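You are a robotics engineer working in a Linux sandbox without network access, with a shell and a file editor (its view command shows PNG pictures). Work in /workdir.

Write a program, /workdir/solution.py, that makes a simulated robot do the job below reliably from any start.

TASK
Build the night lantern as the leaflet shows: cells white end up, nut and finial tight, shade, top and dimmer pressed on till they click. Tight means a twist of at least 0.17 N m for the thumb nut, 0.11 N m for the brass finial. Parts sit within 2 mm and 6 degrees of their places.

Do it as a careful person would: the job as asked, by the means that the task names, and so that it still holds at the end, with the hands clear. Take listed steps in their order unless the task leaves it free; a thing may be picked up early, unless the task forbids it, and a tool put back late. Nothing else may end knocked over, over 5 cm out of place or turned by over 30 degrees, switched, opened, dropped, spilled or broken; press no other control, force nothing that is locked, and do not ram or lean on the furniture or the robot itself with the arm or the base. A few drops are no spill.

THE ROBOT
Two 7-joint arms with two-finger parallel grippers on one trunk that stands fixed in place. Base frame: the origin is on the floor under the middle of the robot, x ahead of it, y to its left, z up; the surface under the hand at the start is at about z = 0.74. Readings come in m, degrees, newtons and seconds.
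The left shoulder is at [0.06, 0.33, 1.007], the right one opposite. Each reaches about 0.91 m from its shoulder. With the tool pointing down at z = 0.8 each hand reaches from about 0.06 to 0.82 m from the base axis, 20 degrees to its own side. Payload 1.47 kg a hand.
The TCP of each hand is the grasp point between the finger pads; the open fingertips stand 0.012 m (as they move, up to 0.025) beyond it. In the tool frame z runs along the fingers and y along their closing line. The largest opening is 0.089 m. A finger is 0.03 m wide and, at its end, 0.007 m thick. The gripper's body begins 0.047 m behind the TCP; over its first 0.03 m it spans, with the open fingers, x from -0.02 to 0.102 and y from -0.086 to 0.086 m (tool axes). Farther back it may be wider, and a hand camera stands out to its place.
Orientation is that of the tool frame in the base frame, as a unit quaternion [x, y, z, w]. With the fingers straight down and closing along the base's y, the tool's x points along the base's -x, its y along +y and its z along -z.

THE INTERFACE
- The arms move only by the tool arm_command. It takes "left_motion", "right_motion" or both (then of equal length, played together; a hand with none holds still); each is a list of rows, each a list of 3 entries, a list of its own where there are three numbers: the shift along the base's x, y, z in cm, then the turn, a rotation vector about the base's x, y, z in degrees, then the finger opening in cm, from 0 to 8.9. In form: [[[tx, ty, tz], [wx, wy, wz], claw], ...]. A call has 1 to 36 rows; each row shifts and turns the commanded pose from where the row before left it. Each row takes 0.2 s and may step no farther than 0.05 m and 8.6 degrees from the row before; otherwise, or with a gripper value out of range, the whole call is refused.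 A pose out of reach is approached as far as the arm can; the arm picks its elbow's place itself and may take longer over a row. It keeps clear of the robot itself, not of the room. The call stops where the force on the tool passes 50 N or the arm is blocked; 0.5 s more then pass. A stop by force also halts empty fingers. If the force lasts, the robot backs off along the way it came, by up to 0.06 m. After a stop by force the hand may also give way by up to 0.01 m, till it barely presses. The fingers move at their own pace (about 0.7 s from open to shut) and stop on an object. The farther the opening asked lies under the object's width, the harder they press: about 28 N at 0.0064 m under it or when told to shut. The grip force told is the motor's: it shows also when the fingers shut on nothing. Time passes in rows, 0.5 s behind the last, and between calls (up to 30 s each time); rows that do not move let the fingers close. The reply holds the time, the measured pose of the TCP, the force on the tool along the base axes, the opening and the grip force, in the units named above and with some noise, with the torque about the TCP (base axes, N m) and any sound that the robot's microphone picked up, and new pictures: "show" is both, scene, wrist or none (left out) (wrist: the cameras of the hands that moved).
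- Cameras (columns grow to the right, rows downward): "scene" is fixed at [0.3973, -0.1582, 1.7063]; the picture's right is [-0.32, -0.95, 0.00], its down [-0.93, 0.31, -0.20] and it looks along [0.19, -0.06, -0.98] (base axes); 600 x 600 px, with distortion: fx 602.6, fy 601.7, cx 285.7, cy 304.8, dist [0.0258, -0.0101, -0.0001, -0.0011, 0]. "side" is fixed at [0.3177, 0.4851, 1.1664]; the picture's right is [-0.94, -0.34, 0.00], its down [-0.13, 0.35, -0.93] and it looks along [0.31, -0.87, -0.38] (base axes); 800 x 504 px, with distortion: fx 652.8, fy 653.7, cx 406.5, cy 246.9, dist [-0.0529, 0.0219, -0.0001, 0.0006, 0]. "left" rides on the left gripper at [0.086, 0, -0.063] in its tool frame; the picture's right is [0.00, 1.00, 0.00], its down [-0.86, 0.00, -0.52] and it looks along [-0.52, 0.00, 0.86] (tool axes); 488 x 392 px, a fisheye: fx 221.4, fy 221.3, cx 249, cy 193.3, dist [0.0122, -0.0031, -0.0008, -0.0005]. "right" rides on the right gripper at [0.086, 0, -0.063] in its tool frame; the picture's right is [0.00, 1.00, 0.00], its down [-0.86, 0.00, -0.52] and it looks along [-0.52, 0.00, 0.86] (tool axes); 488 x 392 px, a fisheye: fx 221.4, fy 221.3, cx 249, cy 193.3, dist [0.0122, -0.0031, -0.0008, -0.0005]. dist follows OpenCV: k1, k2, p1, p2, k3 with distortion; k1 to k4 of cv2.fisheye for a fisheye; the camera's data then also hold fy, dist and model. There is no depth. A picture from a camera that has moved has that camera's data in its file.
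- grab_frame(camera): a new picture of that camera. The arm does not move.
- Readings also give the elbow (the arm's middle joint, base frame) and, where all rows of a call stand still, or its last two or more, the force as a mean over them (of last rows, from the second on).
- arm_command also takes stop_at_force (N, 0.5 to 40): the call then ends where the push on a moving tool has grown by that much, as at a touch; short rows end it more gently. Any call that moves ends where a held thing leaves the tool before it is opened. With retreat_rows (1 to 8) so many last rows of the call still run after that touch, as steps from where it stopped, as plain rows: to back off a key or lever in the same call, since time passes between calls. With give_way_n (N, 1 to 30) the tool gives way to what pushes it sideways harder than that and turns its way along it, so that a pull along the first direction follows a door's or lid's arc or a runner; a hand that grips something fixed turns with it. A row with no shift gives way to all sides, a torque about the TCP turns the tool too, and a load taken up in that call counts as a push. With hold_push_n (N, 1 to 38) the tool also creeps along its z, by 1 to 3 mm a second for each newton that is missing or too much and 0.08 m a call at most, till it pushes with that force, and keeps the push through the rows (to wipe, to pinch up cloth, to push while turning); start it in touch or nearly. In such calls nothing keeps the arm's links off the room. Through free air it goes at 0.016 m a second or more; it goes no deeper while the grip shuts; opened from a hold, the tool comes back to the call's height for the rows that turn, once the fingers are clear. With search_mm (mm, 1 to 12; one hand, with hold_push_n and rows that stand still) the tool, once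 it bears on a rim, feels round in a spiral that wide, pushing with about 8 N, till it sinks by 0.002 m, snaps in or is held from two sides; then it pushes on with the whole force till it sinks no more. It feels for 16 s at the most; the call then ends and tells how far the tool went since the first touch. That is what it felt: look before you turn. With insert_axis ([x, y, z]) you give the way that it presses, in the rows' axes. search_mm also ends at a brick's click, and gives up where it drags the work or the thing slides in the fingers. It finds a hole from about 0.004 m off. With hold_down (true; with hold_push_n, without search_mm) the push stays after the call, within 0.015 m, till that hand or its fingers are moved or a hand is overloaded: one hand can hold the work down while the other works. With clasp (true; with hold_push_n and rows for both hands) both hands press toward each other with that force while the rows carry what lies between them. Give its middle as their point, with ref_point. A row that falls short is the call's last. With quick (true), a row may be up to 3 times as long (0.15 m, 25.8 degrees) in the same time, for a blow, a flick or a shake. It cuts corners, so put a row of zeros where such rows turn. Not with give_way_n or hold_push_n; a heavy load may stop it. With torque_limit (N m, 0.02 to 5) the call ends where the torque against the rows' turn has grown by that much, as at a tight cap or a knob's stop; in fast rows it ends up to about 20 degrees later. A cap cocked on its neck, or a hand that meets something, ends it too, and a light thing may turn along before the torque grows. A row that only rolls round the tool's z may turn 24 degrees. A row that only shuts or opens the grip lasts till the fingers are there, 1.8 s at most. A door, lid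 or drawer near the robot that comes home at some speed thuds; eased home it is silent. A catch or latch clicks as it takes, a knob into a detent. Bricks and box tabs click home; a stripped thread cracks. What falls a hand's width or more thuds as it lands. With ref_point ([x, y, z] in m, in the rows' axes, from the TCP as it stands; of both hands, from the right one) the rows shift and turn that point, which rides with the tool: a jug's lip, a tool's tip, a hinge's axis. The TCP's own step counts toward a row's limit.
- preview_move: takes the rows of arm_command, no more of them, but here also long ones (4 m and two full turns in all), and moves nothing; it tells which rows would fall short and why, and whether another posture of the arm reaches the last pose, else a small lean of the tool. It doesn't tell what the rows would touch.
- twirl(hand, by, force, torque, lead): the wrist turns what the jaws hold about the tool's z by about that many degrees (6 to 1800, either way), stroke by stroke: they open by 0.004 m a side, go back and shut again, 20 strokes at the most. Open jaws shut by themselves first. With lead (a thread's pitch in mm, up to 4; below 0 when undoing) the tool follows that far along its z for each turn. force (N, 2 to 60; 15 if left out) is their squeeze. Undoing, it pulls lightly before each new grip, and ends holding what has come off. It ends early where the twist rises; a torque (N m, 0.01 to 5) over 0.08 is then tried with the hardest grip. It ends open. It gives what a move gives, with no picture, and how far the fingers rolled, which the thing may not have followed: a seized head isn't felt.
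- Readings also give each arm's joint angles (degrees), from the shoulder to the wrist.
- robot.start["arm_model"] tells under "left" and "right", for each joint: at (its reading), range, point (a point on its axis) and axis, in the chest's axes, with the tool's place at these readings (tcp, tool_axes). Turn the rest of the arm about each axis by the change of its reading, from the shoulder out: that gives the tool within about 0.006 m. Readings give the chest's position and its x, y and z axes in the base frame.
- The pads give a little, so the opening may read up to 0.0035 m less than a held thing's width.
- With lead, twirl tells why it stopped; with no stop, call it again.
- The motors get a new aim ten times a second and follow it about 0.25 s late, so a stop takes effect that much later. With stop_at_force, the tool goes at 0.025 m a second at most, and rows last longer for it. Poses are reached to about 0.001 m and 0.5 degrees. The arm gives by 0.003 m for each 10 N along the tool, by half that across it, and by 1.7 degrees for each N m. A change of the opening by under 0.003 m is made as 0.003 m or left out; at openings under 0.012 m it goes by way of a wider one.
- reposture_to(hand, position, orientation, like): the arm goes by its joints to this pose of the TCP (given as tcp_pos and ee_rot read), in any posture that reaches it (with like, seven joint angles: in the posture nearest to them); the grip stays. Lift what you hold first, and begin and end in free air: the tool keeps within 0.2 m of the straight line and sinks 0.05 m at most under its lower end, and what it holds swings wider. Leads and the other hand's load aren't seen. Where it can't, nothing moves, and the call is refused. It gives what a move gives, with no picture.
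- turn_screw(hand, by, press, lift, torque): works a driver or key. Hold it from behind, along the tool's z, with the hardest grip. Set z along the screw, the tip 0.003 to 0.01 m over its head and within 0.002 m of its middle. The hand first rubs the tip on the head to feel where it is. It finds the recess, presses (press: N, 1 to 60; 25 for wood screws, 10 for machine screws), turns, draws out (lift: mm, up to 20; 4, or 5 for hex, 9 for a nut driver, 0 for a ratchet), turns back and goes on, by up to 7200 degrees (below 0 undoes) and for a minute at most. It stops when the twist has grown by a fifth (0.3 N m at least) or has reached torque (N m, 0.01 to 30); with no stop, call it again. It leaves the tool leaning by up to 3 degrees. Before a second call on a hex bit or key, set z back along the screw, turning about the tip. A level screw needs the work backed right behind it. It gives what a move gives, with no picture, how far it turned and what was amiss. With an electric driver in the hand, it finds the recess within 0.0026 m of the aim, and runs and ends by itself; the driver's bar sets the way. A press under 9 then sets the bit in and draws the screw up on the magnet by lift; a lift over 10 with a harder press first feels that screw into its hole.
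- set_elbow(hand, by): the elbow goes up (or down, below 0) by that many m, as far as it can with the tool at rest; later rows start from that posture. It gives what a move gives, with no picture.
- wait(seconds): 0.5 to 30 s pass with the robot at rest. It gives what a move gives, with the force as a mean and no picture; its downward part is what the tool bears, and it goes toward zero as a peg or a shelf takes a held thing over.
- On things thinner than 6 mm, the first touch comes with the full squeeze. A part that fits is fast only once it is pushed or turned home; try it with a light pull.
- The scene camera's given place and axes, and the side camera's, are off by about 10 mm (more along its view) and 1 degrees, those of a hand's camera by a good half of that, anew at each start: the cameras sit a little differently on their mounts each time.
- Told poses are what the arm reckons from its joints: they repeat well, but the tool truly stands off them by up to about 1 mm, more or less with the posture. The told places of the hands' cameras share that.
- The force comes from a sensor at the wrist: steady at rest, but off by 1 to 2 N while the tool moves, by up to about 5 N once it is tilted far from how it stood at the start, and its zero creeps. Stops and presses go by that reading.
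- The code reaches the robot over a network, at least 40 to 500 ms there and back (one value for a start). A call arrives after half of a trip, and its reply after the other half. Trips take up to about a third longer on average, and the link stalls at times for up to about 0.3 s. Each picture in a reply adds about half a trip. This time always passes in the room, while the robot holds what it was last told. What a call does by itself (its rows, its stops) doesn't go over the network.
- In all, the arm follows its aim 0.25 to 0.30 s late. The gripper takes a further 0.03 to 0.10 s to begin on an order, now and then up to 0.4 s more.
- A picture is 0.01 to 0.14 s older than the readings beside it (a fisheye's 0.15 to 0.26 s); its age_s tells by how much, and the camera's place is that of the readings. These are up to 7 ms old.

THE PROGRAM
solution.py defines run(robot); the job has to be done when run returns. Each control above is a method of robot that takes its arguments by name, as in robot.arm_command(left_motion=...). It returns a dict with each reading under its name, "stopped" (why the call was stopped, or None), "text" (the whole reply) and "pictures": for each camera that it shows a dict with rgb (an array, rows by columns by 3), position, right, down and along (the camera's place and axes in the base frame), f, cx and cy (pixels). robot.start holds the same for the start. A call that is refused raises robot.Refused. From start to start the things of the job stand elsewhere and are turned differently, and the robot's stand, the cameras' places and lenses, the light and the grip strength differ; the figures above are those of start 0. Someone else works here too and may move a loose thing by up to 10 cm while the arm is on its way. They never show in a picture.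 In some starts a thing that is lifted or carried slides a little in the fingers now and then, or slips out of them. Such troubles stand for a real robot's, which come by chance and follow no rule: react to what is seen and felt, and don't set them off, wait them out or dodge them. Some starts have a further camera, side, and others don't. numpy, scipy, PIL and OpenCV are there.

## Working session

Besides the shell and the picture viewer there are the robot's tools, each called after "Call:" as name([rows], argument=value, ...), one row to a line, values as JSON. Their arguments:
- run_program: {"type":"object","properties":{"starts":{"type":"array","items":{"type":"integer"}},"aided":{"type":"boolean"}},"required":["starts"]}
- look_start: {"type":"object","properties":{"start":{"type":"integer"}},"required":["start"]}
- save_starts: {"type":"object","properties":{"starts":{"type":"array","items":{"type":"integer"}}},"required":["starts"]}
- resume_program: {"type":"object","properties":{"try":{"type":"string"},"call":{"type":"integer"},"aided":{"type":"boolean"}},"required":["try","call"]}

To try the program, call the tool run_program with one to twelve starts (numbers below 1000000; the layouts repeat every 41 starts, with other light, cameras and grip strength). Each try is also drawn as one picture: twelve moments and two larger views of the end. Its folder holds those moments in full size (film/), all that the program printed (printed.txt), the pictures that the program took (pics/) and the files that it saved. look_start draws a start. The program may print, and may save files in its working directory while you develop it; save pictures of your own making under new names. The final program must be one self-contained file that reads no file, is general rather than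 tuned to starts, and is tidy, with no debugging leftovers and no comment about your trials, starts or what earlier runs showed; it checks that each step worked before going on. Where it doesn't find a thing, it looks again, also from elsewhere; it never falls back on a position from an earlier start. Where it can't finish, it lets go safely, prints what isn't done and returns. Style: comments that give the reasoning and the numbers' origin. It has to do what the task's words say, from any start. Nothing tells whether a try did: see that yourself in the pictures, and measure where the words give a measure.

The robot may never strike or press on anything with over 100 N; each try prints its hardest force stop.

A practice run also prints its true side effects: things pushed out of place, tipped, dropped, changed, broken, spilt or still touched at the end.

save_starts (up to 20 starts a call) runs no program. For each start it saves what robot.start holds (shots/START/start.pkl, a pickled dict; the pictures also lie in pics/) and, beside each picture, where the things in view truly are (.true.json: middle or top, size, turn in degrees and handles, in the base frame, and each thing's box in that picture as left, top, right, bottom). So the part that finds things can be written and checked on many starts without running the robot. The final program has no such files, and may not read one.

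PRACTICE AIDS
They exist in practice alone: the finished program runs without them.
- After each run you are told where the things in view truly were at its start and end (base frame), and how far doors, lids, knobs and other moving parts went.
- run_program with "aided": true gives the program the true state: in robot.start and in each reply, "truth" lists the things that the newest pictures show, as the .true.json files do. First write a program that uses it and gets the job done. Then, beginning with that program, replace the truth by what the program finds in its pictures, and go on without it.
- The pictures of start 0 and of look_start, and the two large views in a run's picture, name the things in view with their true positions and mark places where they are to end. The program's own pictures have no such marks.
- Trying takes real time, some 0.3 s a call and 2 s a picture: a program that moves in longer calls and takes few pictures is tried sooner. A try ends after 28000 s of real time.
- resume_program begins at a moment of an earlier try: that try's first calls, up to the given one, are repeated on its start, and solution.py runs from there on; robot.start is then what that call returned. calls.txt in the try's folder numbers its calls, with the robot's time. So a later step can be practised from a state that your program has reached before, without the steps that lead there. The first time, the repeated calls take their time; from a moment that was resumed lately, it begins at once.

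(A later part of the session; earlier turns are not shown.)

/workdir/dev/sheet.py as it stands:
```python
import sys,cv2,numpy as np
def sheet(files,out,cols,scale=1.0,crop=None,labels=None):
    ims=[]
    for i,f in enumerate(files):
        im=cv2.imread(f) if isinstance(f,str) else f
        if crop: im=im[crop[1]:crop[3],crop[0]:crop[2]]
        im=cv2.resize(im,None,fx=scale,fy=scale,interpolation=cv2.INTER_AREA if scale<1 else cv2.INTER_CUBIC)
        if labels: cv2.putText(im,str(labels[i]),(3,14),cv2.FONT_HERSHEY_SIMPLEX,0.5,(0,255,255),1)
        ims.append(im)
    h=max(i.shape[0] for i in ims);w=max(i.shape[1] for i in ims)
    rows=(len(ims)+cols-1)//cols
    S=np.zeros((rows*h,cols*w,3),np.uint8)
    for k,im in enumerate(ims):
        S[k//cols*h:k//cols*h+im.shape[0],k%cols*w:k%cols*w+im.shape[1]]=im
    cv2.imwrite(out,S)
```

```bash
cd /workdir; cat src/d_view.py src/e_fit.py src/g_room.py
```

```text
def tip_reach(opening):
    """How far the fingertips stand beyond the TCP.

    The fingers swing on links; a link of 55 mm gives the told 12 mm when open and 25 mm
    at the most."""
    return np.sqrt(0.055 ** 2 - (opening / 2 - 0.009) ** 2) - 0.030


def finger_boxes(opening):
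    """The fingers as boxes (low corner, high corner) in the tool frame."""
    half, tip = opening / 2, tip_reach(opening)
    one_side = [((-0.015, half, tip - 0.045), (0.015, half + 0.007, tip)),  # pad
                ((-0.015, half, tip - 0.062), (0.015, half + 0.013, tip - 0.008)),  # its back
                ((-0.018, half, -0.075), (0.018, half + 0.030, tip - 0.045))]  # links
    boxes = np.array(one_side)
    mirrored = boxes * [1, -1, 1]
    mirrored[:, :, 1] = mirrored[:, ::-1, 1].copy()
    return np.concatenate([boxes, mirrored])


class View:
    """A picture with its camera.

    `mount` is the camera's error as shift and turn in its own axes. All views of one
    camera share the array, so that they follow when it is fitted anew. `hand` is the tool's
    (position, axes, opening) for a camera that rides on a gripper."""

    def __init__(self, picture, mount, hand=None):
        self.picture, self.mount, self.hand = picture, mount, hand
        self.told_position = np.array(picture["position"], float)
        self.told_axes = np.array([picture["right"], picture["down"], picture["along"]], float).T
        self.fisheye = picture.get("model") == "fisheye"
        self.focal = np.array([picture["f"], picture.get("fy", picture["f"])])
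        self.centre = np.array([picture["cx"], picture["cy"]])
        self.dist = np.array(picture.get("dist", np.zeros(5)), float)
        self.rgb = np.asarray(picture["rgb"], np.float32)
        # Edges are taken relative to the brightness round them, so that one in the hand's
        # shadow counts like one in the light; the offset keeps dark grain from counting.
        self.tone = cv2.GaussianBlur(self.rgb, (0, 0), 0.6) + 25

    @property
    def eye(self):
        return self.told_position + self.told_axes @ self.mount[:3]

    @property
    def axes(self):
        return self.told_axes @ turn(self.mount[3:])

    def pixels(self, points):
        c = (points - self.eye) @ self.axes
        k = self.dist
        if self.fisheye:
            r = np.hypot(c[..., 0], c[..., 1]) + 1e-12
            t = np.arctan2(r, c[..., 2])
            bent = t * np.polyval([k[3], k[2], k[1], k[0], 1], t * t)
            flat = c[..., :2] * (bent / r)[..., None]
        else:
            x, y = (c[..., i] / np.maximum(c[..., 2], 1e-3) for i in (0, 1))
            r2 = np.minimum(x * x + y * y, 1.0)
            radial = np.polyval([k[4], k[1], k[0], 1], r2)
            flat = np.stack([x * radial + 2 * k[2] * x * y + k[3] * (r2 + 2 * x * x),
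                             y * radial + k[2] * (r2 + 2 * y * y) + 2 * k[3] * x * y], -1)
        return flat * self.focal + self.centre

    def on_plane(self, pixels, z):
        """Where the rays through the pixels meet the level plane at height z."""
        pixels = np.asarray(pixels, float).reshape(-1, 1, 2)
        matrix = np.array([[self.focal[0], 0, self.centre[0]], [0, self.focal[1], self.centre[1]], [0, 0, 1]])
        undistort = cv2.fisheye.undistortPoints if self.fisheye else cv2.undistortPoints
        flat = undistort(pixels, matrix, self.dist).reshape(-1, 2)
        rays = np.c_[flat, np.ones(len(flat))] @ self.axes.T
        return self.eye + rays * ((z - self.eye[2]) / np.minimum(rays[:, 2], -1e-3))[:, None]

    def in_frame(self, pixels, margin=4):
        rows, columns = self.rgb.shape[:2]
        inside = (pixels > margin).all(-1) & (pixels < [columns - 1 - margin, rows - 1 - margin]).all(-1)
        if self.fisheye:  # the image circle is as wide as the picture
            inside &= np.linalg.norm(pixels - self.centre, axis=-1) < columns / 2 - 8 - margin
        return inside

    def behind_hand(self, points, margin=1.0 * MM):
        """Which points the camera's own gripper hides."""
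        if self.hand is None:
            return np.zeros(len(points), bool)
        position, axes, opening = self.hand
        boxes = np.concatenate([finger_boxes(opening), [((-0.04, -0.06, -0.2), (0.02, 0.06, -0.043))]])
        start = (self.eye - position) @ axes
        ray = ((points - self.eye) @ axes)[:, None] + 1e-12
        a, b = (boxes[:, 0] - margin - start) / ray, (boxes[:, 1] + margin - start) / ray
        enter, leave = np.minimum(a, b).max(-1), np.maximum(a, b).min(-1)
        return ((enter < leave) & (enter < 1) & (leave > 0)).any(1)

    def shows(self, points, things=()):
        """Which points are in the picture and hidden neither by the hand nor by the things."""
        seen = self.in_frame(self.pixels(points)) & ~self.behind_hand(points)
        for thing in things:
            seen[seen] = ~thing.hides(points[seen], self.eye)
        return seen

    def scale_at(self, point):
        """Metres to a pixel."""
        return np.linalg.norm(point - self.eye) / self.focal[0]

    def sample(self, image, pixels, mode=cv2.INTER_LINEAR):
        grid = pixels.reshape(len(pixels), -1, 2).astype(np.float32)
        values = cv2.remap(image, grid, None, mode, borderMode=cv2.BORDER_REPLICATE)
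        return values.reshape(pixels.shape[:-1] + image.shape[2:])


EDGE_HALF = 0.035  # slope of the tone, per pixel, at which an edge counts half


def saturate(slope):
    return slope / (slope + EDGE_HALF)


class Outline:
    """The edges of a thing that a view shows, with their normals in the picture."""

    def __init__(self, view, thing, others=(), spacing=2.5):
        self.view, self.thing = view, thing
        points, tangents = thing.shape.edges(thing.local(view.eye), spacing * view.scale_at(thing.middle))
        seen = view.shows(thing.placed(points), [thing, *others])
        self.local, tangents = points[seen], tangents[seen] @ thing.rotation.T
        self.count = len(self.local)
        self.pixels = view.pixels(self.points)
        self.along = unit(view.pixels(self.points + tangents * 0.1 * MM) - self.pixels)
        self.normals = self.along[:, ::-1] * [1, -1]

    @property
    def points(self):
        return self.thing.placed(self.local)

    def contrast(self, shifts):
        """Mean edge strength across the outline, less that along it, for shifts in pixels."""
        view = self.view
        at = self.pixels[:, None] + shifts
        total = 0
        for sign, way in ((1, self.normals), (-1, self.along)):
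            step = 0.8 * way[:, None]
            ahead, behind = view.sample(view.tone, at + step), view.sample(view.tone, at - step)
            slope = (ahead - behind) / (0.8 * (ahead + behind))
            total = total + sign * saturate(np.linalg.norm(slope, axis=-1))
        return total.mean(0)

    def best_shift(self, reach):
        """The shift of up to `reach` pixels that lays the outline best on the picture."""
        span = np.arange(-round(reach), round(reach) + 1.0)
        shifts = np.stack(np.meshgrid(span, span), -1).reshape(-1, 2)
        shifts = shifts[np.linalg.norm(shifts, axis=1) <= reach + 0.5]
        return shifts[np.argmax(self.contrast(shifts))]

    def measure(self, reach):
        """Find the picture's edge next to each point, to a fraction of a pixel."""
        offsets = np.arange(-reach - 1, reach + 1.01, 0.5)
        line = self.pixels[:, None] + offsets[:, None] * self.normals[:, None]
        tone = sum(self.view.sample(self.view.tone, line + s * self.along[:, None], cv2.INTER_CUBIC)
                   for s in (-1.0, 0.0, 1.0)) / 3
        slope = np.linalg.norm((tone[:, 2:] - tone[:, :-2]) / tone.mean(1, keepdims=True), axis=-1)
        left, mid, right = slope[:, :-2], slope[:, 1:-1], slope[:, 2:]
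        offsets = offsets[2:-2]
        merit = saturate(mid) * ((mid >= left) & (mid > right)) * np.exp(-0.5 * (offsets / reach) ** 2)
        rows, best = np.arange(self.count), merit.argmax(1)
        a, b, c = left[rows, best], mid[rows, best], right[rows, best]
        offset = offsets[best] + np.clip(0.25 * (a - c) / np.minimum(a - 2 * b + c, -1e-9), -0.25, 0.25)
        self.found = self.pixels + offset[:, None] * self.normals
        self.weights = saturate(b) ** 2 * (merit[rows, best] > 0)

    def residuals(self):
        return np.einsum("ij,ij->i", self.found - self.view.pixels(self.points), self.normals)

    def slopes(self):
        """Pixels across each edge for a metre that its point moves along x, y and z."""
        moved = self.view.pixels(self.points[:, None] + np.eye(3) * 1e-5) - self.view.pixels(self.points)[:, None]
        return np.einsum("ikj,ij->ik", moved, self.normals) / 1e-5

    def robust_weights(self, residuals, scale):
        return self.weights / (1 + (residuals / scale) ** 2) ** 2


# What a fit may change: rows of (shift, turn) in the base frame.
ON_TABLE = np.eye(6)[[0, 1]]
ON_TABLE_TURNING = np.eye(6)[[0, 1, 5]]
IN_SPACE = np.eye(6)[[0, 1, 2]]


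def snap(thing, view, reach, others=()):
    """Slide the thing on its level, by up to `reach` m, onto the edges in the view."""
    outline = Outline(view, thing, others, spacing=4.0)
    if outline.count < 8:
        return
    shift = outline.best_shift(max(2.0, reach / view.scale_at(thing.middle)))
    anchor = outline.points.mean(0)
    thing.position = thing.position + view.on_plane(view.pixels(anchor) + shift, anchor[2])[0] - anchor


def refine(thing, views, freedom=ON_TABLE, others=(), reaches=(2.5, 1.5, 1.5)):
    """Fit the thing's pose to the edges in the views; returns their mean contrast."""
    outlines = []
    for reach in reaches:
        outlines = [o for o in (Outline(v, thing, others) for v in views) if o.count >= 8]
        if not outlines:
            return 0.0
        for outline in outlines:
            outline.measure(reach)
        slopes = np.vstack([o.slopes() for o in outlines])
        levers = np.vstack([o.points for o in outlines]) - thing.middle
        jacobian = np.c_[slopes, np.cross(levers, slopes)] @ freedom.T
        residuals = np.concatenate([o.residuals() for o in outlines])
        weights = np.concatenate([o.weights for o in outlines])
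        # A weak pull toward the guess (5 mm, 0.1 rad) holds what the edges leave open.
        prior = np.diag(0.3 / (np.abs(freedom) @ ([5 * MM] * 3 + [0.1] * 3)) ** 2)
        step = np.zeros(len(freedom))
        for scale in reach * np.array([1.0, 0.7, 0.5, 0.5]):
            w = weights / (1 + ((residuals - jacobian @ step) / scale) ** 2) ** 2
            step = np.linalg.solve((jacobian.T * w) @ jacobian + prior, (jacobian.T * w) @ residuals)
        thing.move(step @ freedom)
    return float(np.average([o.contrast(np.zeros((1, 2)))[0] for o in outlines], weights=[o.count for o in outlines]))


class Room:
    """What the arms must keep clear of: the wall, and a height map of the table."""
    CELL = 2 * MM
    X = np.arange(0.2, 1.1, CELL)  # covers what either hand can reach
    Y = np.arange(-0.75, 0.5, CELL)

    def __init__(self):
        self.wall = None  # y of the wall on the right
        self.clutter = np.zeros((len(self.X), len(self.Y)), np.float32)  # all that is no lantern part
        self.things = []
        self._cached = None, {}

    def grid(self, z=TABLE_Z):
        return np.stack(np.broadcast_arrays(self.X[:, None], self.Y, z), -1)

    def cells(self, points):
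        return (np.clip(np.round((points[..., 0] - self.X[0]) / self.CELL), 0, len(self.X) - 1).astype(int),
                np.clip(np.round((points[..., 1] - self.Y[0]) / self.CELL), 0, len(self.Y) - 1).astype(int))

    def stamp(self, heights, thing):
        """Enter a thing in a height map, solid by solid."""
        for solid in (s for s in thing.shape.solids if not s.hollow):
            for (r0, z0), (r1, z1) in zip(solid.points, solid.points[1:]):
                for s in np.linspace(0, 1, 2 + int(abs(z1 - z0) / (4 * MM))):
                    r, middle = r0 + s * (r1 - r0), thing.placed(solid.at + UP * (z0 + s * (z1 - z0)))
                    tilt = np.radians(thing.tilt)
                    disc = np.zeros_like(heights, np.uint8)
                    centre = (middle[1::-1] - [self.Y[0], self.X[0]]) / self.CELL * 16
                    size = np.array([max(r * abs(np.cos(tilt)), min(r, 3 * MM)), r]) / self.CELL * 16
                    cv2.ellipse(disc, tuple(centre.astype(int).tolist()), tuple(size.astype(int).tolist()),
                                90 - bearing(thing.axis), 0, 360, 1, -1, shift=4)
                    np.maximum(heights, disc * np.float32(middle[2] + r * np.sin(tilt) - TABLE_Z), out=heights)

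    def heights(self, margin, without=()):
        """The height map with everything widened by the margin."""
        things = [t for t in self.things if t not in without]
        state = self.clutter.sum(), [(t.shape, *t.position, *t.axis) for t in things]
        if self._cached[0] != state:
            plain = self.clutter.copy()
            for thing in things:
                self.stamp(plain, thing)
            self._cached = state, {0: plain}
        maps, width = self._cached[1], int(round(margin / self.CELL))
        if width not in maps:
            maps[width] = cv2.dilate(maps[0], cv2.getStructuringElement(cv2.MORPH_ELLIPSE, (2 * width + 1,) * 2))
        return maps[width]

    def headroom(self, points, margin, without=()):
        """How far the lowest of the points stays above what lies under it."""
        return float((points[:, 2] - TABLE_Z - self.heights(margin, without)[self.cells(points)]).min())
```

```bash
cd /workdir; cat src/h_arm.py dev/base0.py dev/common.py
```

```text
OPEN = 0.089
SHOULDER_X, SHOULDER_Y = 0.06, 0.33


def tool_axes(side, lean=0.0):
    """The tool pointing down with its camera at the bearing `side`; a lean raises the camera."""
    c, s = np.cos(np.radians(lean)), np.sin(np.radians(lean))
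    x, z = heading(side) * c + UP * s, heading(side) * s - UP * c
    return np.c_[x, np.cross(z, x), z]


def box_skin(low, high, spacing):
    """Points on the faces of a box."""
    lines = [np.linspace(a, b, 2 + int((b - a) / spacing)) for a, b in zip(low, high)]
    points = np.stack(np.meshgrid(*lines), -1).reshape(-1, 3)
    return points[(np.isclose(points, low) | np.isclose(points, high)).any(1)]


_skins = {}


def hand_skin(opening):
    """Points all over the gripper, in the tool frame."""
    key = round(opening / MM)
    if key not in _skins:
        wide = max(0.055, opening / 2 + 0.042)  # the links: 86 mm as told when open
        body = [((-0.020, -wide, -0.085), (0.020, wide, -0.047)),
                ((-0.044, -0.052, -0.150), (0.040, 0.052, -0.085)),
                ((0.066, -0.018, -0.082), (0.102, 0.018, -0.047)),  # camera
                ((0.020, -0.008, -0.120), (0.080, 0.008, -0.070))]  # its bracket
        _skins[key] = np.vstack([box_skin(*b, 5 * MM) for b in finger_boxes(opening)] + [box_skin(*b, 9 * MM) for b in body])
    return _skins[key]


class Kinematics:
    """An arm's joints, from the model that the robot tells."""

    def __init__(self, start, hand):
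        model, chest = start["arm_model"][hand], np.array(start["chest position"])
        self.inward = 1 if hand == "right" else -1  # along y; the arms mirror each other
        self.at = np.array(model["at"])
        self.range = np.array(model["range"])
        self.points, self.axes = np.array(model["point"]) + chest, unit(np.array(model["axis"]))
        self.tcp, self.tool = np.array(model["tcp"]) + chest, np.array(model["tool_axes"]).T

    def forward(self, joints):
        """The joints' points and axes, and the tool's position and axes."""
        rotation, shift = np.eye(3), np.zeros(3)
        points, axes = np.empty((7, 3)), np.empty((7, 3))
        for i, change in enumerate(np.radians(joints - self.at)):
            points[i], axes[i] = rotation @ self.points[i] + shift, rotation @ self.axes[i]
            step = turn(axes[i] * change)
            rotation, shift = step @ rotation, step @ (shift - points[i]) + points[i]
        return points, axes, rotation @ self.tcp + shift, rotation @ self.tool

    def swivel(self, points):
        """Degrees that the elbow leans inward, about the line from shoulder to wrist."""
        line, elbow = unit(points[4] - points[0]), points[3] - points[0]
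        up = unit(UP - line * line[2])
        return self.inward * np.degrees(np.arctan2(elbow @ np.cross(up, line), elbow @ up))

    def step(self, joints, position, rotation):
        """Jacobian and pose error at these joints."""
        points, axes, tcp, tool = self.forward(joints)
        jacobian = np.vstack([np.cross(axes, tcp - points).T, axes.T])
        return jacobian, np.r_[position - tcp, cv2.Rodrigues(rotation @ tool.T)[0].ravel()], points, axes

    def solve(self, position, rotation, swivel, near):
        """Joints for a pose with the elbow at `swivel`, or None."""
        toward = self.inward * bearing(position - self.points[0])
        # A typical posture for a tool that points down, turned toward the place.
        joints = np.array([toward - 2.2 * swivel, -45, 2.2 * swivel, 90, swivel, 70, 0.0])
        if abs(swivel) < 60:
            joints[[0, 2]] = toward - np.sign(swivel) * 110, np.sign(swivel) * 110
        _, axes, _, tool = self.forward(joints)
        joints[6] = np.degrees(np.arctan2(np.cross(tool[:, 0], rotation[:, 0]) @ axes[6], tool[:, 0] @ rotation[:, 0]))
        for _ in range(25):
            jacobian, error, points, axes = self.step(joints, position, rotation)
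            now = self.swivel(points)
            error = np.r_[error, np.radians(swivel - now)]
            if np.abs(error).max() < 1e-4:
                break
            row = np.zeros(7)
            for i in range(4):  # only the first four joints move elbow and wrist
                moved = points.copy()
                moved[i + 1:] += np.cross(axes[i], points[i + 1:] - points[i]) * 1e-4
                row[i] = np.radians(self.swivel(moved) - now) / 1e-4
            jacobian = np.vstack([jacobian, row])
            change = np.linalg.solve(jacobian.T @ jacobian + 1e-5 * np.eye(7), jacobian.T @ error)
            joints = joints + np.degrees(change) * min(1, 0.5 / np.abs(change).max())
        else:
            return None
        # The shoulder gives the same elbow in two ways.
        both = [wrap(joints), wrap(joints * [1, -1, 1, 1, 1, 1, 1] + [180, 0, 180, 0, 0, 0, 0])]
        both = [q for q in both if self.within(q)]
        return min(both, key=lambda q: np.abs(q - near)[:3].sum()) if both else None

    def within(self, joints, margin=10):
        # The elbow is straight at 21 degrees; nearer to that than 12 it hardly moves the hand.
        return bool((joints > self.range[:, 0] + margin).all() and (joints < self.range[:, 1] - margin).all()
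                    and joints[3] > 33)

    def follow(self, joints, position, rotation, count=8):
        """The postures along a straight move: the arm takes the least turn of its joints."""
        _, _, start, tool = self.forward(joints)
        swing, path = rotvec_of(rotation @ tool.T), []
        for s in np.linspace(0, 1, count + 1)[1:]:
            for _ in range(3):
                jacobian, error, _, _ = self.step(joints, start + s * (position - start), turn(s * swing) @ tool)
                joints = joints + np.degrees(jacobian.T @ np.linalg.solve(jacobian @ jacobian.T + 1e-4 * np.eye(6), error))
            path.append(joints)
        return path

    def balls(self, joints):
        """Centres and radii of balls that cover the links, as pictures of the arm show them.

        The elbow's housing ends 0.135 m outward of its joint, the wrist's 0.125 m."""
        points, axes, tcp, tool = self.forward(joints)
        shoulder, elbow, wrist = points[0], points[3], points[4]
        out4, out6 = -self.inward * axes[3], -self.inward * axes[5]
        along = axes[4] * np.sign(axes[4] @ (wrist - elbow))
        flange = tcp - tool[:, 2] * 0.17
        chains = [(0.060, [shoulder, points[2]]),
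                  (0.050, [elbow - 0.04 * out4, elbow + 0.09 * out4, wrist - 0.22 * along, wrist - 0.15 * along]),
                  (0.036, [wrist - 0.15 * along, wrist - 0.08 * along + 0.085 * out6, wrist + 0.09 * out6]),
                  (0.046, [wrist + 0.075 * out6, wrist - 0.01 * out6, tcp - tool[:, 2] * 0.255, flange])]
        centres = [np.vstack([np.linspace(a, b, 4) for a, b in zip(c, c[1:])]) for _, c in chains]
        return np.vstack(centres), np.concatenate([np.full(len(c), r) for c, (r, _) in zip(centres, chains)])

import numpy as np, cv2, pickle, time
from scipy.spatial.transform import Rotation as Rot
DOWN=np.array([[-1.,0,0],[0,1,0],[0,0,-1]])
def ori(yaw=0,lean=0):
    return Rot.from_euler('z',yaw,degrees=True).as_matrix()@Rot.from_euler('y',lean,degrees=True).as_matrix()@DOWN
class B:
    def __init__(s,robot):
        s.r=robot; s.last=robot.start; s.grip={h:min(8.9,robot.start[h+'_gripper_width']*100) for h in('left','right')}; s.log=[]; s.reads=[]
        s.truth=robot.start.get('truth')
    def pose(s,h): return np.array(s.last[h+'_tcp_pos']),Rot.from_quat(s.last[h+'_ee_rot']).as_matrix()
    def note(s,r,tag=''):
        s.last=r; s.reads.append({k:v for k,v in r.items() if k not in('pictures','truth')})
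        if r.get('truth'): s.truth=r['truth']
        return r
    def go(s,h,p=None,R=None,grip=None,step=0.04,still=0,**kw):
        p0,R0=s.pose(h)
        p=p0 if p is None else np.array(p,float); R=R0 if R is None else R
        if grip is not None: s.grip[h]=grip
        d=p-p0; w=Rot.from_matrix(R@R0.T).as_rotvec(degrees=True)
        n=int(max(1,np.ceil(np.linalg.norm(d)/step),np.ceil(np.linalg.norm(w)/8)))
        rows=[[list(d*100/n),list(w/n),s.grip[h]] for _ in range(n)]+[[[0,0,0],[0,0,0],s.grip[h]]]*still
        while rows:
            r=s.note(s.r.arm_command(**{h+'_motion':rows[:36]},**kw)); rows=rows[36:]
            if r['stopped']: print('STOP',r['stopped']); break
        return r
    def snap(s,cam,tag):
        r=s.r.grab_frame(camera=cam)
        s.log.append(dict(tag=tag,cam=cam,pic=r['pictures'][cam],read={k:v for k,v in s.last.items() if k not in('pictures','text')},truth=r.get('truth')))
        return r
    def save(s): pickle.dump(s.log,open('log.pkl','wb')); pickle.dump(s.reads,open('reads.pkl','wb'))
def tip(w): return 0.012+np.sqrt(0.055**2-(0.035465-(0.0889-w)/2)**2)-0.04204
def lastyaw(R):
    a=np.degrees(np.arctan2(-R[1,0],-R[0,0])); return a+360 if a<-40 else a
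import numpy as np, cv2, pickle, json, glob, sys
sys.path.insert(0,'/workdir/dev')
from sheet import sheet
from scipy.spatial.transform import Rotation as Rot
def truth(s):
    T={}
    for f in glob.glob(f'/workdir/shots/{s}/pics/*.true.json'):
        for t in json.load(open(f))['things']: T[(t['name'],tuple(t['centre']))]=t
    return list(T.values())
def start(s): return pickle.load(open(f'/workdir/shots/{s}/start.pkl','rb'))
def project(p,X,pos=None,R=None):
    R=np.array([p['right'],p['down'],p['along']]).T if R is None else R
    pos=p['position'] if pos is None else pos
    c=(np.asarray(X)-pos)@R; d=p['dist']
    if p['model']=='fisheye':
        r=np.hypot(c[...,0],c[...,1])+1e-12; t=np.arctan2(r,c[...,2]); t2=t*t
        s=t*(1+t2*(d[0]+t2*(d[1]+t2*(d[2]+t2*d[3]))))/r
        x,y=c[...,0]*s,c[...,1]*s
    else:
        a,b=c[...,0]/c[...,2],c[...,1]/c[...,2]; r2=a*a+b*b; k=1+r2*(d[0]+r2*(d[1]+r2*d[4]))
        x=a*k+2*d[2]*a*b+d[3]*(r2+2*a*a); y=b*k+d[2]*(r2+2*b*b)+2*d[3]*a*b
    return np.stack([p['f']*x+p['cx'],p['fy']*y+p['cy']],-1)
def ortho(p,z=0.74,x0=0.2,x1=1.1,y0=-0.7,y1=0.35,res=0.002):
    xs=np.arange(x1,x0,-res); ys=np.arange(y1,y0,-res)
    X=np.stack(np.broadcast_arrays(xs[:,None],ys[None,:],z),-1)
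    uv=project(p,X).astype(np.float32)
    return cv2.remap(p['rgb'],uv[...,0],uv[...,1],cv2.INTER_LINEAR),xs,ys
```

```bash
cd /workdir; cat dev/geo.py; cat solution.py
```

```text
import sys; sys.path.insert(0,'/workdir/dev')
from common import *
for f in ('a_head','c_shape','d_view','e_fit'): exec(open(f'/workdir/src/{f}.py').read())
np.set_printoptions(precision=2,suppress=True,linewidth=200)
NAME={'lantern foot':'foot','green cell':'cell','battery barrel':'barrel','brass collar':'collar','light plate':'plate','amber filter':'filter','thumb nut':'nut','lantern shade':'shade','lantern top':'top','brass finial':'finial','dimmer cap':'dimmer'}
def tube(ri,ro,h): return [(ri,0),(ro,0),(ro,h),(ri,h)]
G={
'foot':(dict(R=56,z1=12,r2=53,z2=15.5,zb=18,rh=22.5,zh=36,Rc=12.5,rc=7.6,Rp=45,rp=2.3,zp=24,a0=-90,ah=90,rr=3),
  lambda p:[Solid([(0,0),(p.R,0),(p.R,p.z1),(p.r2,p.z2),(p.rh,p.zb),(p.rh,p.zh),(p.rr,p.zh,0),(p.rr,87),(0,87)]),
     Solid([(0,15),(p.rp,15,0),(p.rp,p.zp),(0,p.zp)],at=p.Rp*heading(p.a0))]+
     [Solid([(0,19),(p.rc,19,0),(p.rc,p.zh),(p.rc,p.zh+1,0),(0,p.zh+1)],at=p.Rc*heading(p.ah+120*k),hollow=True) for k in range(3)]),
'cell':(dict(r=7.1,zb=39,h=49,rn=2.6),lambda p:[Solid([(0,0),(p.r,0),(p.r,p.zb),(p.r,p.h),(p.rn,p.h,0),(p.rn,50.3),(0,50.3)])]),
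'barrel':(dict(ri=23.5,ro=27,h=52),lambda p:[Solid(tube(p.ri,p.ro,p.h))]),
'collar':(dict(ri=27.5,ro=30,h=12),lambda p:[Solid(tube(p.ri,p.ro,p.h))]),
'filter':(dict(ri=16.5,ro=19,h=34),lambda p:[Solid(tube(p.ri,p.ro,p.h))]),
'plate':(dict(rh=3.6,R=27,z1=8,ro=23,ri=20,h=14,zf=8),lambda p:[Solid([(p.rh,0),(p.R,0),(p.R,p.z1),(p.ro,p.z1),(p.ro,p.h),(p.ri,p.h),(p.ri,p.zf),(p.rh,p.zf)])]),
'nut':(dict(rh=3.2,rb=7,z1=6,R=12.3,h=16),lambda p:[Solid([(p.rh,0),(p.rb,0),(p.rb,p.z1,0),(p.R,p.z1),(p.R,p.h),(p.rh,p.h)])]),
'shade':(dict(rb=23.5,R=27,r1=26.6,r2=25.4,r3=23.5,ri=20,h=52),lambda p:[Solid([(p.rb,0),(p.R,0),(p.r1,18,0),(p.r2,36,0),(p.r3,p.h),(p.ri,p.h)])]),
'top':(dict(rp=19.7,z1=6,R=25,z2=14,zd=18.5,rs=2.5,h=26),lambda p:[Solid([(0,0),(p.rp,0),(p.rp,p.z1,0),(p.R,p.z1),(p.R,p.z2),(15,(p.z2+2*p.zd)/3,0),(p.rs,p.zd,0),(p.rs,p.h),(0,p.h)])]),
'finial':(dict(rb=9,z1=12,rn=8.5,z2=16,R=12.5,z3=23,rt=8,h=28),lambda p:[Solid([(0,0),(p.rb,0),(p.rb,p.z1,0),(p.rn,p.z1+.1,0),(p.R,p.z2),(p.R,p.z3),(p.rt,p.h),(0,p.h)])]),
'dimmer':(dict(R=8.3,h=15),lambda p:[Solid([(0,0),(p.R,0),(p.R,p.h),(0,p.h)])]),
}
class P_(dict):
    __getattr__=dict.__getitem__
def mk(n,p=None): return Shape(*G[n][1](P_(p or G[n][0])))
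import os
if os.path.exists('/workdir/dev/geo.json'):
    for n,p in json.load(open('/workdir/dev/geo.json')).items(): G[n][0].update({k:v for k,v in p.items() if k in G[n][0]})
SHAPES={n:mk(n) for n in G}
def things_of(T):
    return [Thing(NAME[t['name']],[*t['centre'][:2],0.74],about_z(t['yaw'])) for t in T if t['name'] in NAME]
def view_of(l,mount):
    r=l['read'];h=l['cam']
    return View(l['pic'],mount,(np.array(r[h+'_tcp_pos']),Rot.from_quat(r[h+'_ee_rot']).as_matrix(),r[h+'_gripper_width']))
def draw(v,things,k=3,crop=None,gamma=0.6):
    im=(np.clip(v.rgb/255,0,1)**gamma*255).astype(np.uint8)[:,:,::-1]
    im=cv2.resize(im,None,fx=k,fy=k,interpolation=cv2.INTER_CUBIC)
    for t in things:
        o=Outline(v,t,[u for u in things if u is not t],spacing=3)
        for p in o.pixels: cv2.circle(im,(int((p[0]+.5)*k),int((p[1]+.5)*k)),0,(0,0,255),2 if k>4 else 1)
    if crop is not None:
        c=(v.pixels(crop[0])*k).astype(int);h=crop[1]
        im=cv2.copyMakeBorder(im,h,h,h,h,0)[max(c[1],0):c[1]+2*h,max(c[0],0):c[0]+2*h]
    return im
def bundle(views,things,mount,reaches=(3,2,1.5,1.5),view_sd=0.3e-3):
    for reach in reaches:
        n=6+3*len(things)+3*len(views); rows=[]
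        for j,v in enumerate(views):
            for i,t in enumerate(things):
                if np.linalg.norm(t.middle-v.eye)>0.4: continue
                o=Outline(v,t,[u for u in things if u is not t])
                if o.count<8: continue
                o.measure(reach); s=o.slopes(); J=np.zeros((o.count,n))
                J[:,:3]=-s@v.told_axes; J[:,3:6]=-np.cross(o.points-v.eye,s)@v.axes
                J[:,6+3*i:8+3*i]=s[:,:2]
                if t.name=='foot': J[:,8+3*i]=np.cross(o.points-t.middle,s)[:,2]
                k=6+3*len(things)+3*j; J[:,k:k+3]=-s
                rows.append((J,o.residuals(),o.weights))
        J,r,w0=(np.concatenate(x) for x in zip(*rows))
        sd=np.r_[[.01]*3,[.02]*3,np.tile([.01,.01,.1],len(things)),[view_sd]*(3*len(views))]
        off=np.zeros(n); off[6+3*len(things):]=np.concatenate([getattr(v,'off',np.zeros(3)) for v in views])
        x=np.zeros(n);Pm=1/sd**2
        for sc in reach*np.array([1,.7,.5,.5]):
            w=w0/(1+((r-J@x)/sc)**2)**2
            x=np.linalg.solve((J.T*w)@J+np.diag(Pm),(J.T*w)@r-Pm*off)
        mount+=x[:6]
        for i,t in enumerate(things): t.move(np.r_[x[6+3*i:8+3*i],0,0,0,x[8+3*i]])
        for j,v in enumerate(views):
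            d=x[6+3*len(things)+3*j:][:3]; v.off=getattr(v,'off',np.zeros(3))+d; v.told_position=v.told_position+d
    return np.sqrt(np.average((r-J@x)**2,weights=w))
def coarse(views,things,mount):
    for it in range(2):
        A=[];b=[]
        for v in views:
            for t in things:
                if t.name not in('foot','barrel','shade','filter','collar','plate','top') or np.linalg.norm(t.middle-v.eye)>0.35: continue
                o=Outline(v,t,spacing=5)
                if o.count<30: continue
                sh=o.best_shift(0.014/v.scale_at(t.middle)); c=o.points.mean(0); u0=v.pixels(c); Jm=[]
                for k in range(6):
                    mount[k]+=1e-5; Jm.append((v.pixels(c)-u0)/1e-5); mount[k]-=1e-5
                A.append(np.array(Jm).T); b.append(sh)
        A=np.vstack(A);b=np.concatenate(b);x=np.zeros(6)
        for sc in (20,10,5,3,2,2):
            w=1/(1+((b-A@x)/sc)**2); x=np.linalg.solve((A.T*w)@A+np.diag(1/np.array([.01]*3+[.02]*3)**2),(A.T*w)@b)
        mount+=x
def load(run,s,nmax=None):
    L=pickle.load(open(f'/workdir/runs/{run}_start{s}/log.pkl','rb'))
    mount=np.zeros(6); V=[view_of(l,mount) for l in L[:nmax] if l['cam']=='right']; T=things_of(truth(s))
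    return V,T,mount
if __name__=='__main__':
    import time
    V,T,m=load('004',19); t0=time.time()
    coarse(V[:8],T,m); print(m*1000,time.time()-t0)
    sheet([draw(V[i],T,3,(T[0].middle,300)) for i in (8,9,10)],'view/a.png',3)
import numpy as np, cv2, pickle, time
from scipy.spatial.transform import Rotation as Rot
DOWN=np.array([[-1.,0,0],[0,1,0],[0,0,-1]])
def ori(yaw=0,lean=0):
    return Rot.from_euler('z',yaw,degrees=True).as_matrix()@Rot.from_euler('y',lean,degrees=True).as_matrix()@DOWN
class B:
    def __init__(s,robot):
        s.r=robot; s.last=robot.start; s.grip={h:min(8.9,robot.start[h+'_gripper_width']*100) for h in('left','right')}; s.log=[]; s.reads=[]
        s.truth=robot.start.get('truth')
    def pose(s,h): return np.array(s.last[h+'_tcp_pos']),Rot.from_quat(s.last[h+'_ee_rot']).as_matrix()
    def note(s,r,tag=''):
        s.last=r; s.reads.append({k:v for k,v in r.items() if k not in('pictures','truth')})
        if r.get('truth'): s.truth=r['truth']
        return r
    def go(s,h,p=None,R=None,grip=None,step=0.04,still=0,**kw):
        p0,R0=s.pose(h)
        p=p0 if p is None else np.array(p,float); R=R0 if R is None else R
        if grip is not None: s.grip[h]=grip
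        d=p-p0; w=Rot.from_matrix(R@R0.T).as_rotvec(degrees=True)
        n=int(max(1,np.ceil(np.linalg.norm(d)/step),np.ceil(np.linalg.norm(w)/8)))
        rows=[[list(d*100/n),list(w/n),s.grip[h]] for _ in range(n)]+[[[0,0,0],[0,0,0],s.grip[h]]]*still
        while rows:
            r=s.note(s.r.arm_command(**{h+'_motion':rows[:36]},**kw)); rows=rows[36:]
            if r['stopped']: print('STOP',r['stopped']); break
        return r
    def snap(s,cam,tag):
        r=s.r.grab_frame(camera=cam)
        s.log.append(dict(tag=tag,cam=cam,pic=r['pictures'][cam],read={k:v for k,v in s.last.items() if k not in('pictures','text')},truth=r.get('truth')))
        return r
    def save(s): pickle.dump(s.log,open('log.pkl','wb')); pickle.dump(s.reads,open('reads.pkl','wb'))
def tip(w): return 0.012+np.sqrt(0.055**2-(0.035465-(0.0889-w)/2)**2)-0.04204
def lastyaw(R):
    a=np.degrees(np.arctan2(-R[1,0],-R[0,0])); return a+360 if a<-40 else a
def run(robot):
    b=B(robot)
    T=robot.start['truth']
    h='right'
    S=np.array([0.52,0.0,0.97])
    b.go(h,[0.55,-0.2,0.97],ori(90))
    RL=np.array([[0,0,1.],[-1,0,0],[0,-1,0]]).T
    away=S+[0,0.25,-0.05]; near=S+[0,0.01,-0.086]
    r=b.note(robot.reposture_to(hand='left',position=list(away),orientation=list(Rot.from_matrix(RL).as_quat())))
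    for t in T:
        n=t['name']
        if n in('anchor winch','foremast','deck crane','lantern foot','green cell','battery barrel'): continue
        x,y,_=t['centre']; top=t['foot_top_z'][1]; w=t['size'][0]
        zt=max(0.7425,top-0.012)
        if 'top' in n: zt=0.7465
        if 'plate' in n: zt=0.744
        if 'collar' in n: zt=0.746
        if 'finial' in n: zt=0.756
        if 'nut' in n: zt=0.750
        if 'cap' in n: zt=0.748
        if 'shade' in n: w=0.048
        z=zt+tip(w)
        b.go(h,[x,y,0.90],ori(90),grip=min(8.9,w*100+2.4))
        b.go(h,[x,y,z+0.02]); b.go(h,[x,y,z],stop_at_force=5)
        r=b.go(h,grip=w*100-0.4,still=1)
        print(n,w,r['right_gripper_width'],r['right_grasp_force'],r['right_contact_force'])
        b.go(h,[x,y,0.97])
        mid=(top-0.74)/2
        P=S+[0,-0.01,z-0.74-mid-0.008]
        b.go(h,P); b.go('left',near,still=1); b.snap('left',n+' side'); b.snap(h,n+' held')
        b.go(h,P+[0,-0.0,0.0],ori(90,-30),still=1); b.snap('left',n+' under')
        b.go('left',away)
        b.go(h,P,ori(90))
        b.go(h,[x,y,0.97]); b.go(h,[x,y,z+0.01]); b.go(h,[x,y,z-0.001],stop_at_force=5)
        b.go(h,grip=min(8.9,w*100+2.0),still=1); b.go(h,[x,y,0.90])
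    b.save()
```

View /workdir/start0/pics/000_scene.png

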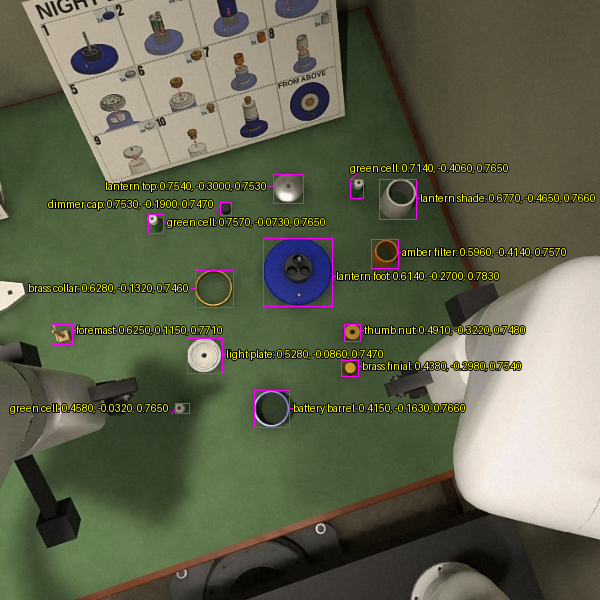

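```bash
cd /workdir; ls view runs/004_start19 runs/004_start19/pics | head -80; cat runs/004_start19/calls.txt | head -30
```

```text
runs/004_start19:
calls.txt
film
film.png
log.pkl
pics
printed.txt
solution.py

runs/004_start19/pics:
000_left.json
000_left.png
000_right.json
000_right.png
000_scene.json
000_scene.png
000_side.json
000_side.png
004_right.json
004_right.png
006_right.json
006_right.png
008_right.json
008_right.png
011_right.json
011_right.png
013_right.json
013_right.png
015_right.json
015_right.png
018_right.json
018_right.png
020_right.json
020_right.png
028_right.json
028_right.png
033_right.json
033_right.png
037_right.json
037_right.png
042_right.json
042_right.png
047_right.json
047_right.png
054_right.json
054_right.png
060_right.json
060_right.png
067_right.json
067_right.png
073_right.json
073_right.png
080_right.json
080_right.png
086_right.json
086_right.png
092_right.json
092_right.png
098_right.json
098_right.png
104_right.json
104_right.png
110_right.json
110_right.png
116_right.json
116_right.png
122_right.json
122_right.png
128_right.json
128_right.png
134_right.json
134_right.png
140_right.json
140_right.png
145_right.json
145_right.png
151_right.json
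151_right.png
157_right.json
157_right.png
1 3.2 s arm_command
2 5.0 s arm_command
3 5.1 s grab_frame
4 7.2 s arm_command
5 7.2 s grab_frame
6 9.7 s arm_command
7 9.8 s grab_frame
8 12.2 s arm_command
9 12.3 s grab_frame
10 14.5 s arm_command
11 14.6 s grab_frame
12 16.8 s arm_command
13 16.9 s grab_frame
14 18.9 s arm_command
15 19.0 s grab_frame
16 22.3 s arm_command
17 22.3 s grab_frame
18 25.6 s arm_command
19 26.6 s arm_command
20 28.6 s arm_command
21 30.6 s arm_command
22 31.6 s arm_command
23 31.7 s grab_frame
24 32.5 s arm_command
25 35.5 s arm_command
26 36.5 s arm_command
27 36.6 s grab_frame
28 37.4 s arm_command
29 40.4 s arm_command
30 41.5 s arm_command
```

```bash
cd /workdir; cat dev/sheet.py; python3 -c "
import sys; sys.path.insert(0,'dev')
from sheet import sheet
import glob
f=sorted(glob.glob('runs/004_start19/pics/*right.png'))
sheet(f[1:13],'view/a.png',4)
"; cat runs/004_start19/solution.py | sed -n 34,100p
```

```text
import sys,cv2,numpy as np
def sheet(files,out,cols,scale=1.0,crop=None,labels=None):
    ims=[]
    for i,f in enumerate(files):
        im=cv2.imread(f) if isinstance(f,str) else f
        if crop: im=im[crop[1]:crop[3],crop[0]:crop[2]]
        im=cv2.resize(im,None,fx=scale,fy=scale,interpolation=cv2.INTER_AREA if scale<1 else cv2.INTER_CUBIC)
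        if labels: cv2.putText(im,str(labels[i]),(3,14),cv2.FONT_HERSHEY_SIMPLEX,0.5,(0,255,255),1)
        ims.append(im)
    h=max(i.shape[0] for i in ims);w=max(i.shape[1] for i in ims)
    rows=(len(ims)+cols-1)//cols
    S=np.zeros((rows*h,cols*w,3),np.uint8)
    for k,im in enumerate(ims):
        S[k//cols*h:k//cols*h+im.shape[0],k%cols*w:k%cols*w+im.shape[1]]=im
    cv2.imwrite(out,S)
    r=b.go('left',[0.35,0.4,1.05])
    h='right'
    b.go(h,[0.55,-0.2,1.0],ori(0,0),still=1); b.snap(h,'s')
    for yaw,lean,z in [(45,15,0.93),(100,-15,0.9),(150,20,0.92),(200,0,0.88),(250,-15,0.95),(290,10,0.9),(200,0,0.95)]:
        b.go(h,[0.57,-0.2,z],ori(yaw,lean),still=1); b.snap(h,'cal')
    print(b.last['text'])
    b.go(h,[0.57,-0.2,0.95],ori(100,0))
    f=[t for t in T if 'foot' in t['name']][0]
    yaw=100
    for t in T:
        if t['name'] in('anchor winch','foremast','deck crane') or np.hypot(t['centre'][0]-.06,t['centre'][1]+.33)>0.7 or t['centre'][1]<-0.42: continue
        x,y,_=t['centre']; top=t['foot_top_z'][1]
        c=np.array([x,y,0])
        for yaw,d in ([(0,0.05),(90,0.07),(180,0.03),(270,0.06),(180,0.08)] if t is f else [(0,0.07),(180,0.02)]):
            R=ori(yaw,0); p=c-R[:,0]*d
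            if np.hypot(p[0]-.06,p[1]+.33)>0.71: continue
            z=max(top+0.02,0.815 if t is not f else 0.85)
            if np.hypot(p[0]-f['centre'][0],p[1]-f['centre'][1])<0.08: z=0.85
            p0,R0=b.pose(h); b.go(h,[p0[0],p0[1],0.88])
            if abs(yaw-lastyaw(R0))>100: b.go(h,[p0[0],p0[1],0.88],ori((yaw+lastyaw(R0))/2))
            b.go(h,[p[0],p[1],0.88],R)
            b.go(h,[p[0],p[1],z],still=1); b.snap(h,t['name'])
    b.save()
def lastyaw(R):
    a=np.degrees(np.arctan2(-R[1,0],-R[0,0])); return a+360 if a<-40 else a
```

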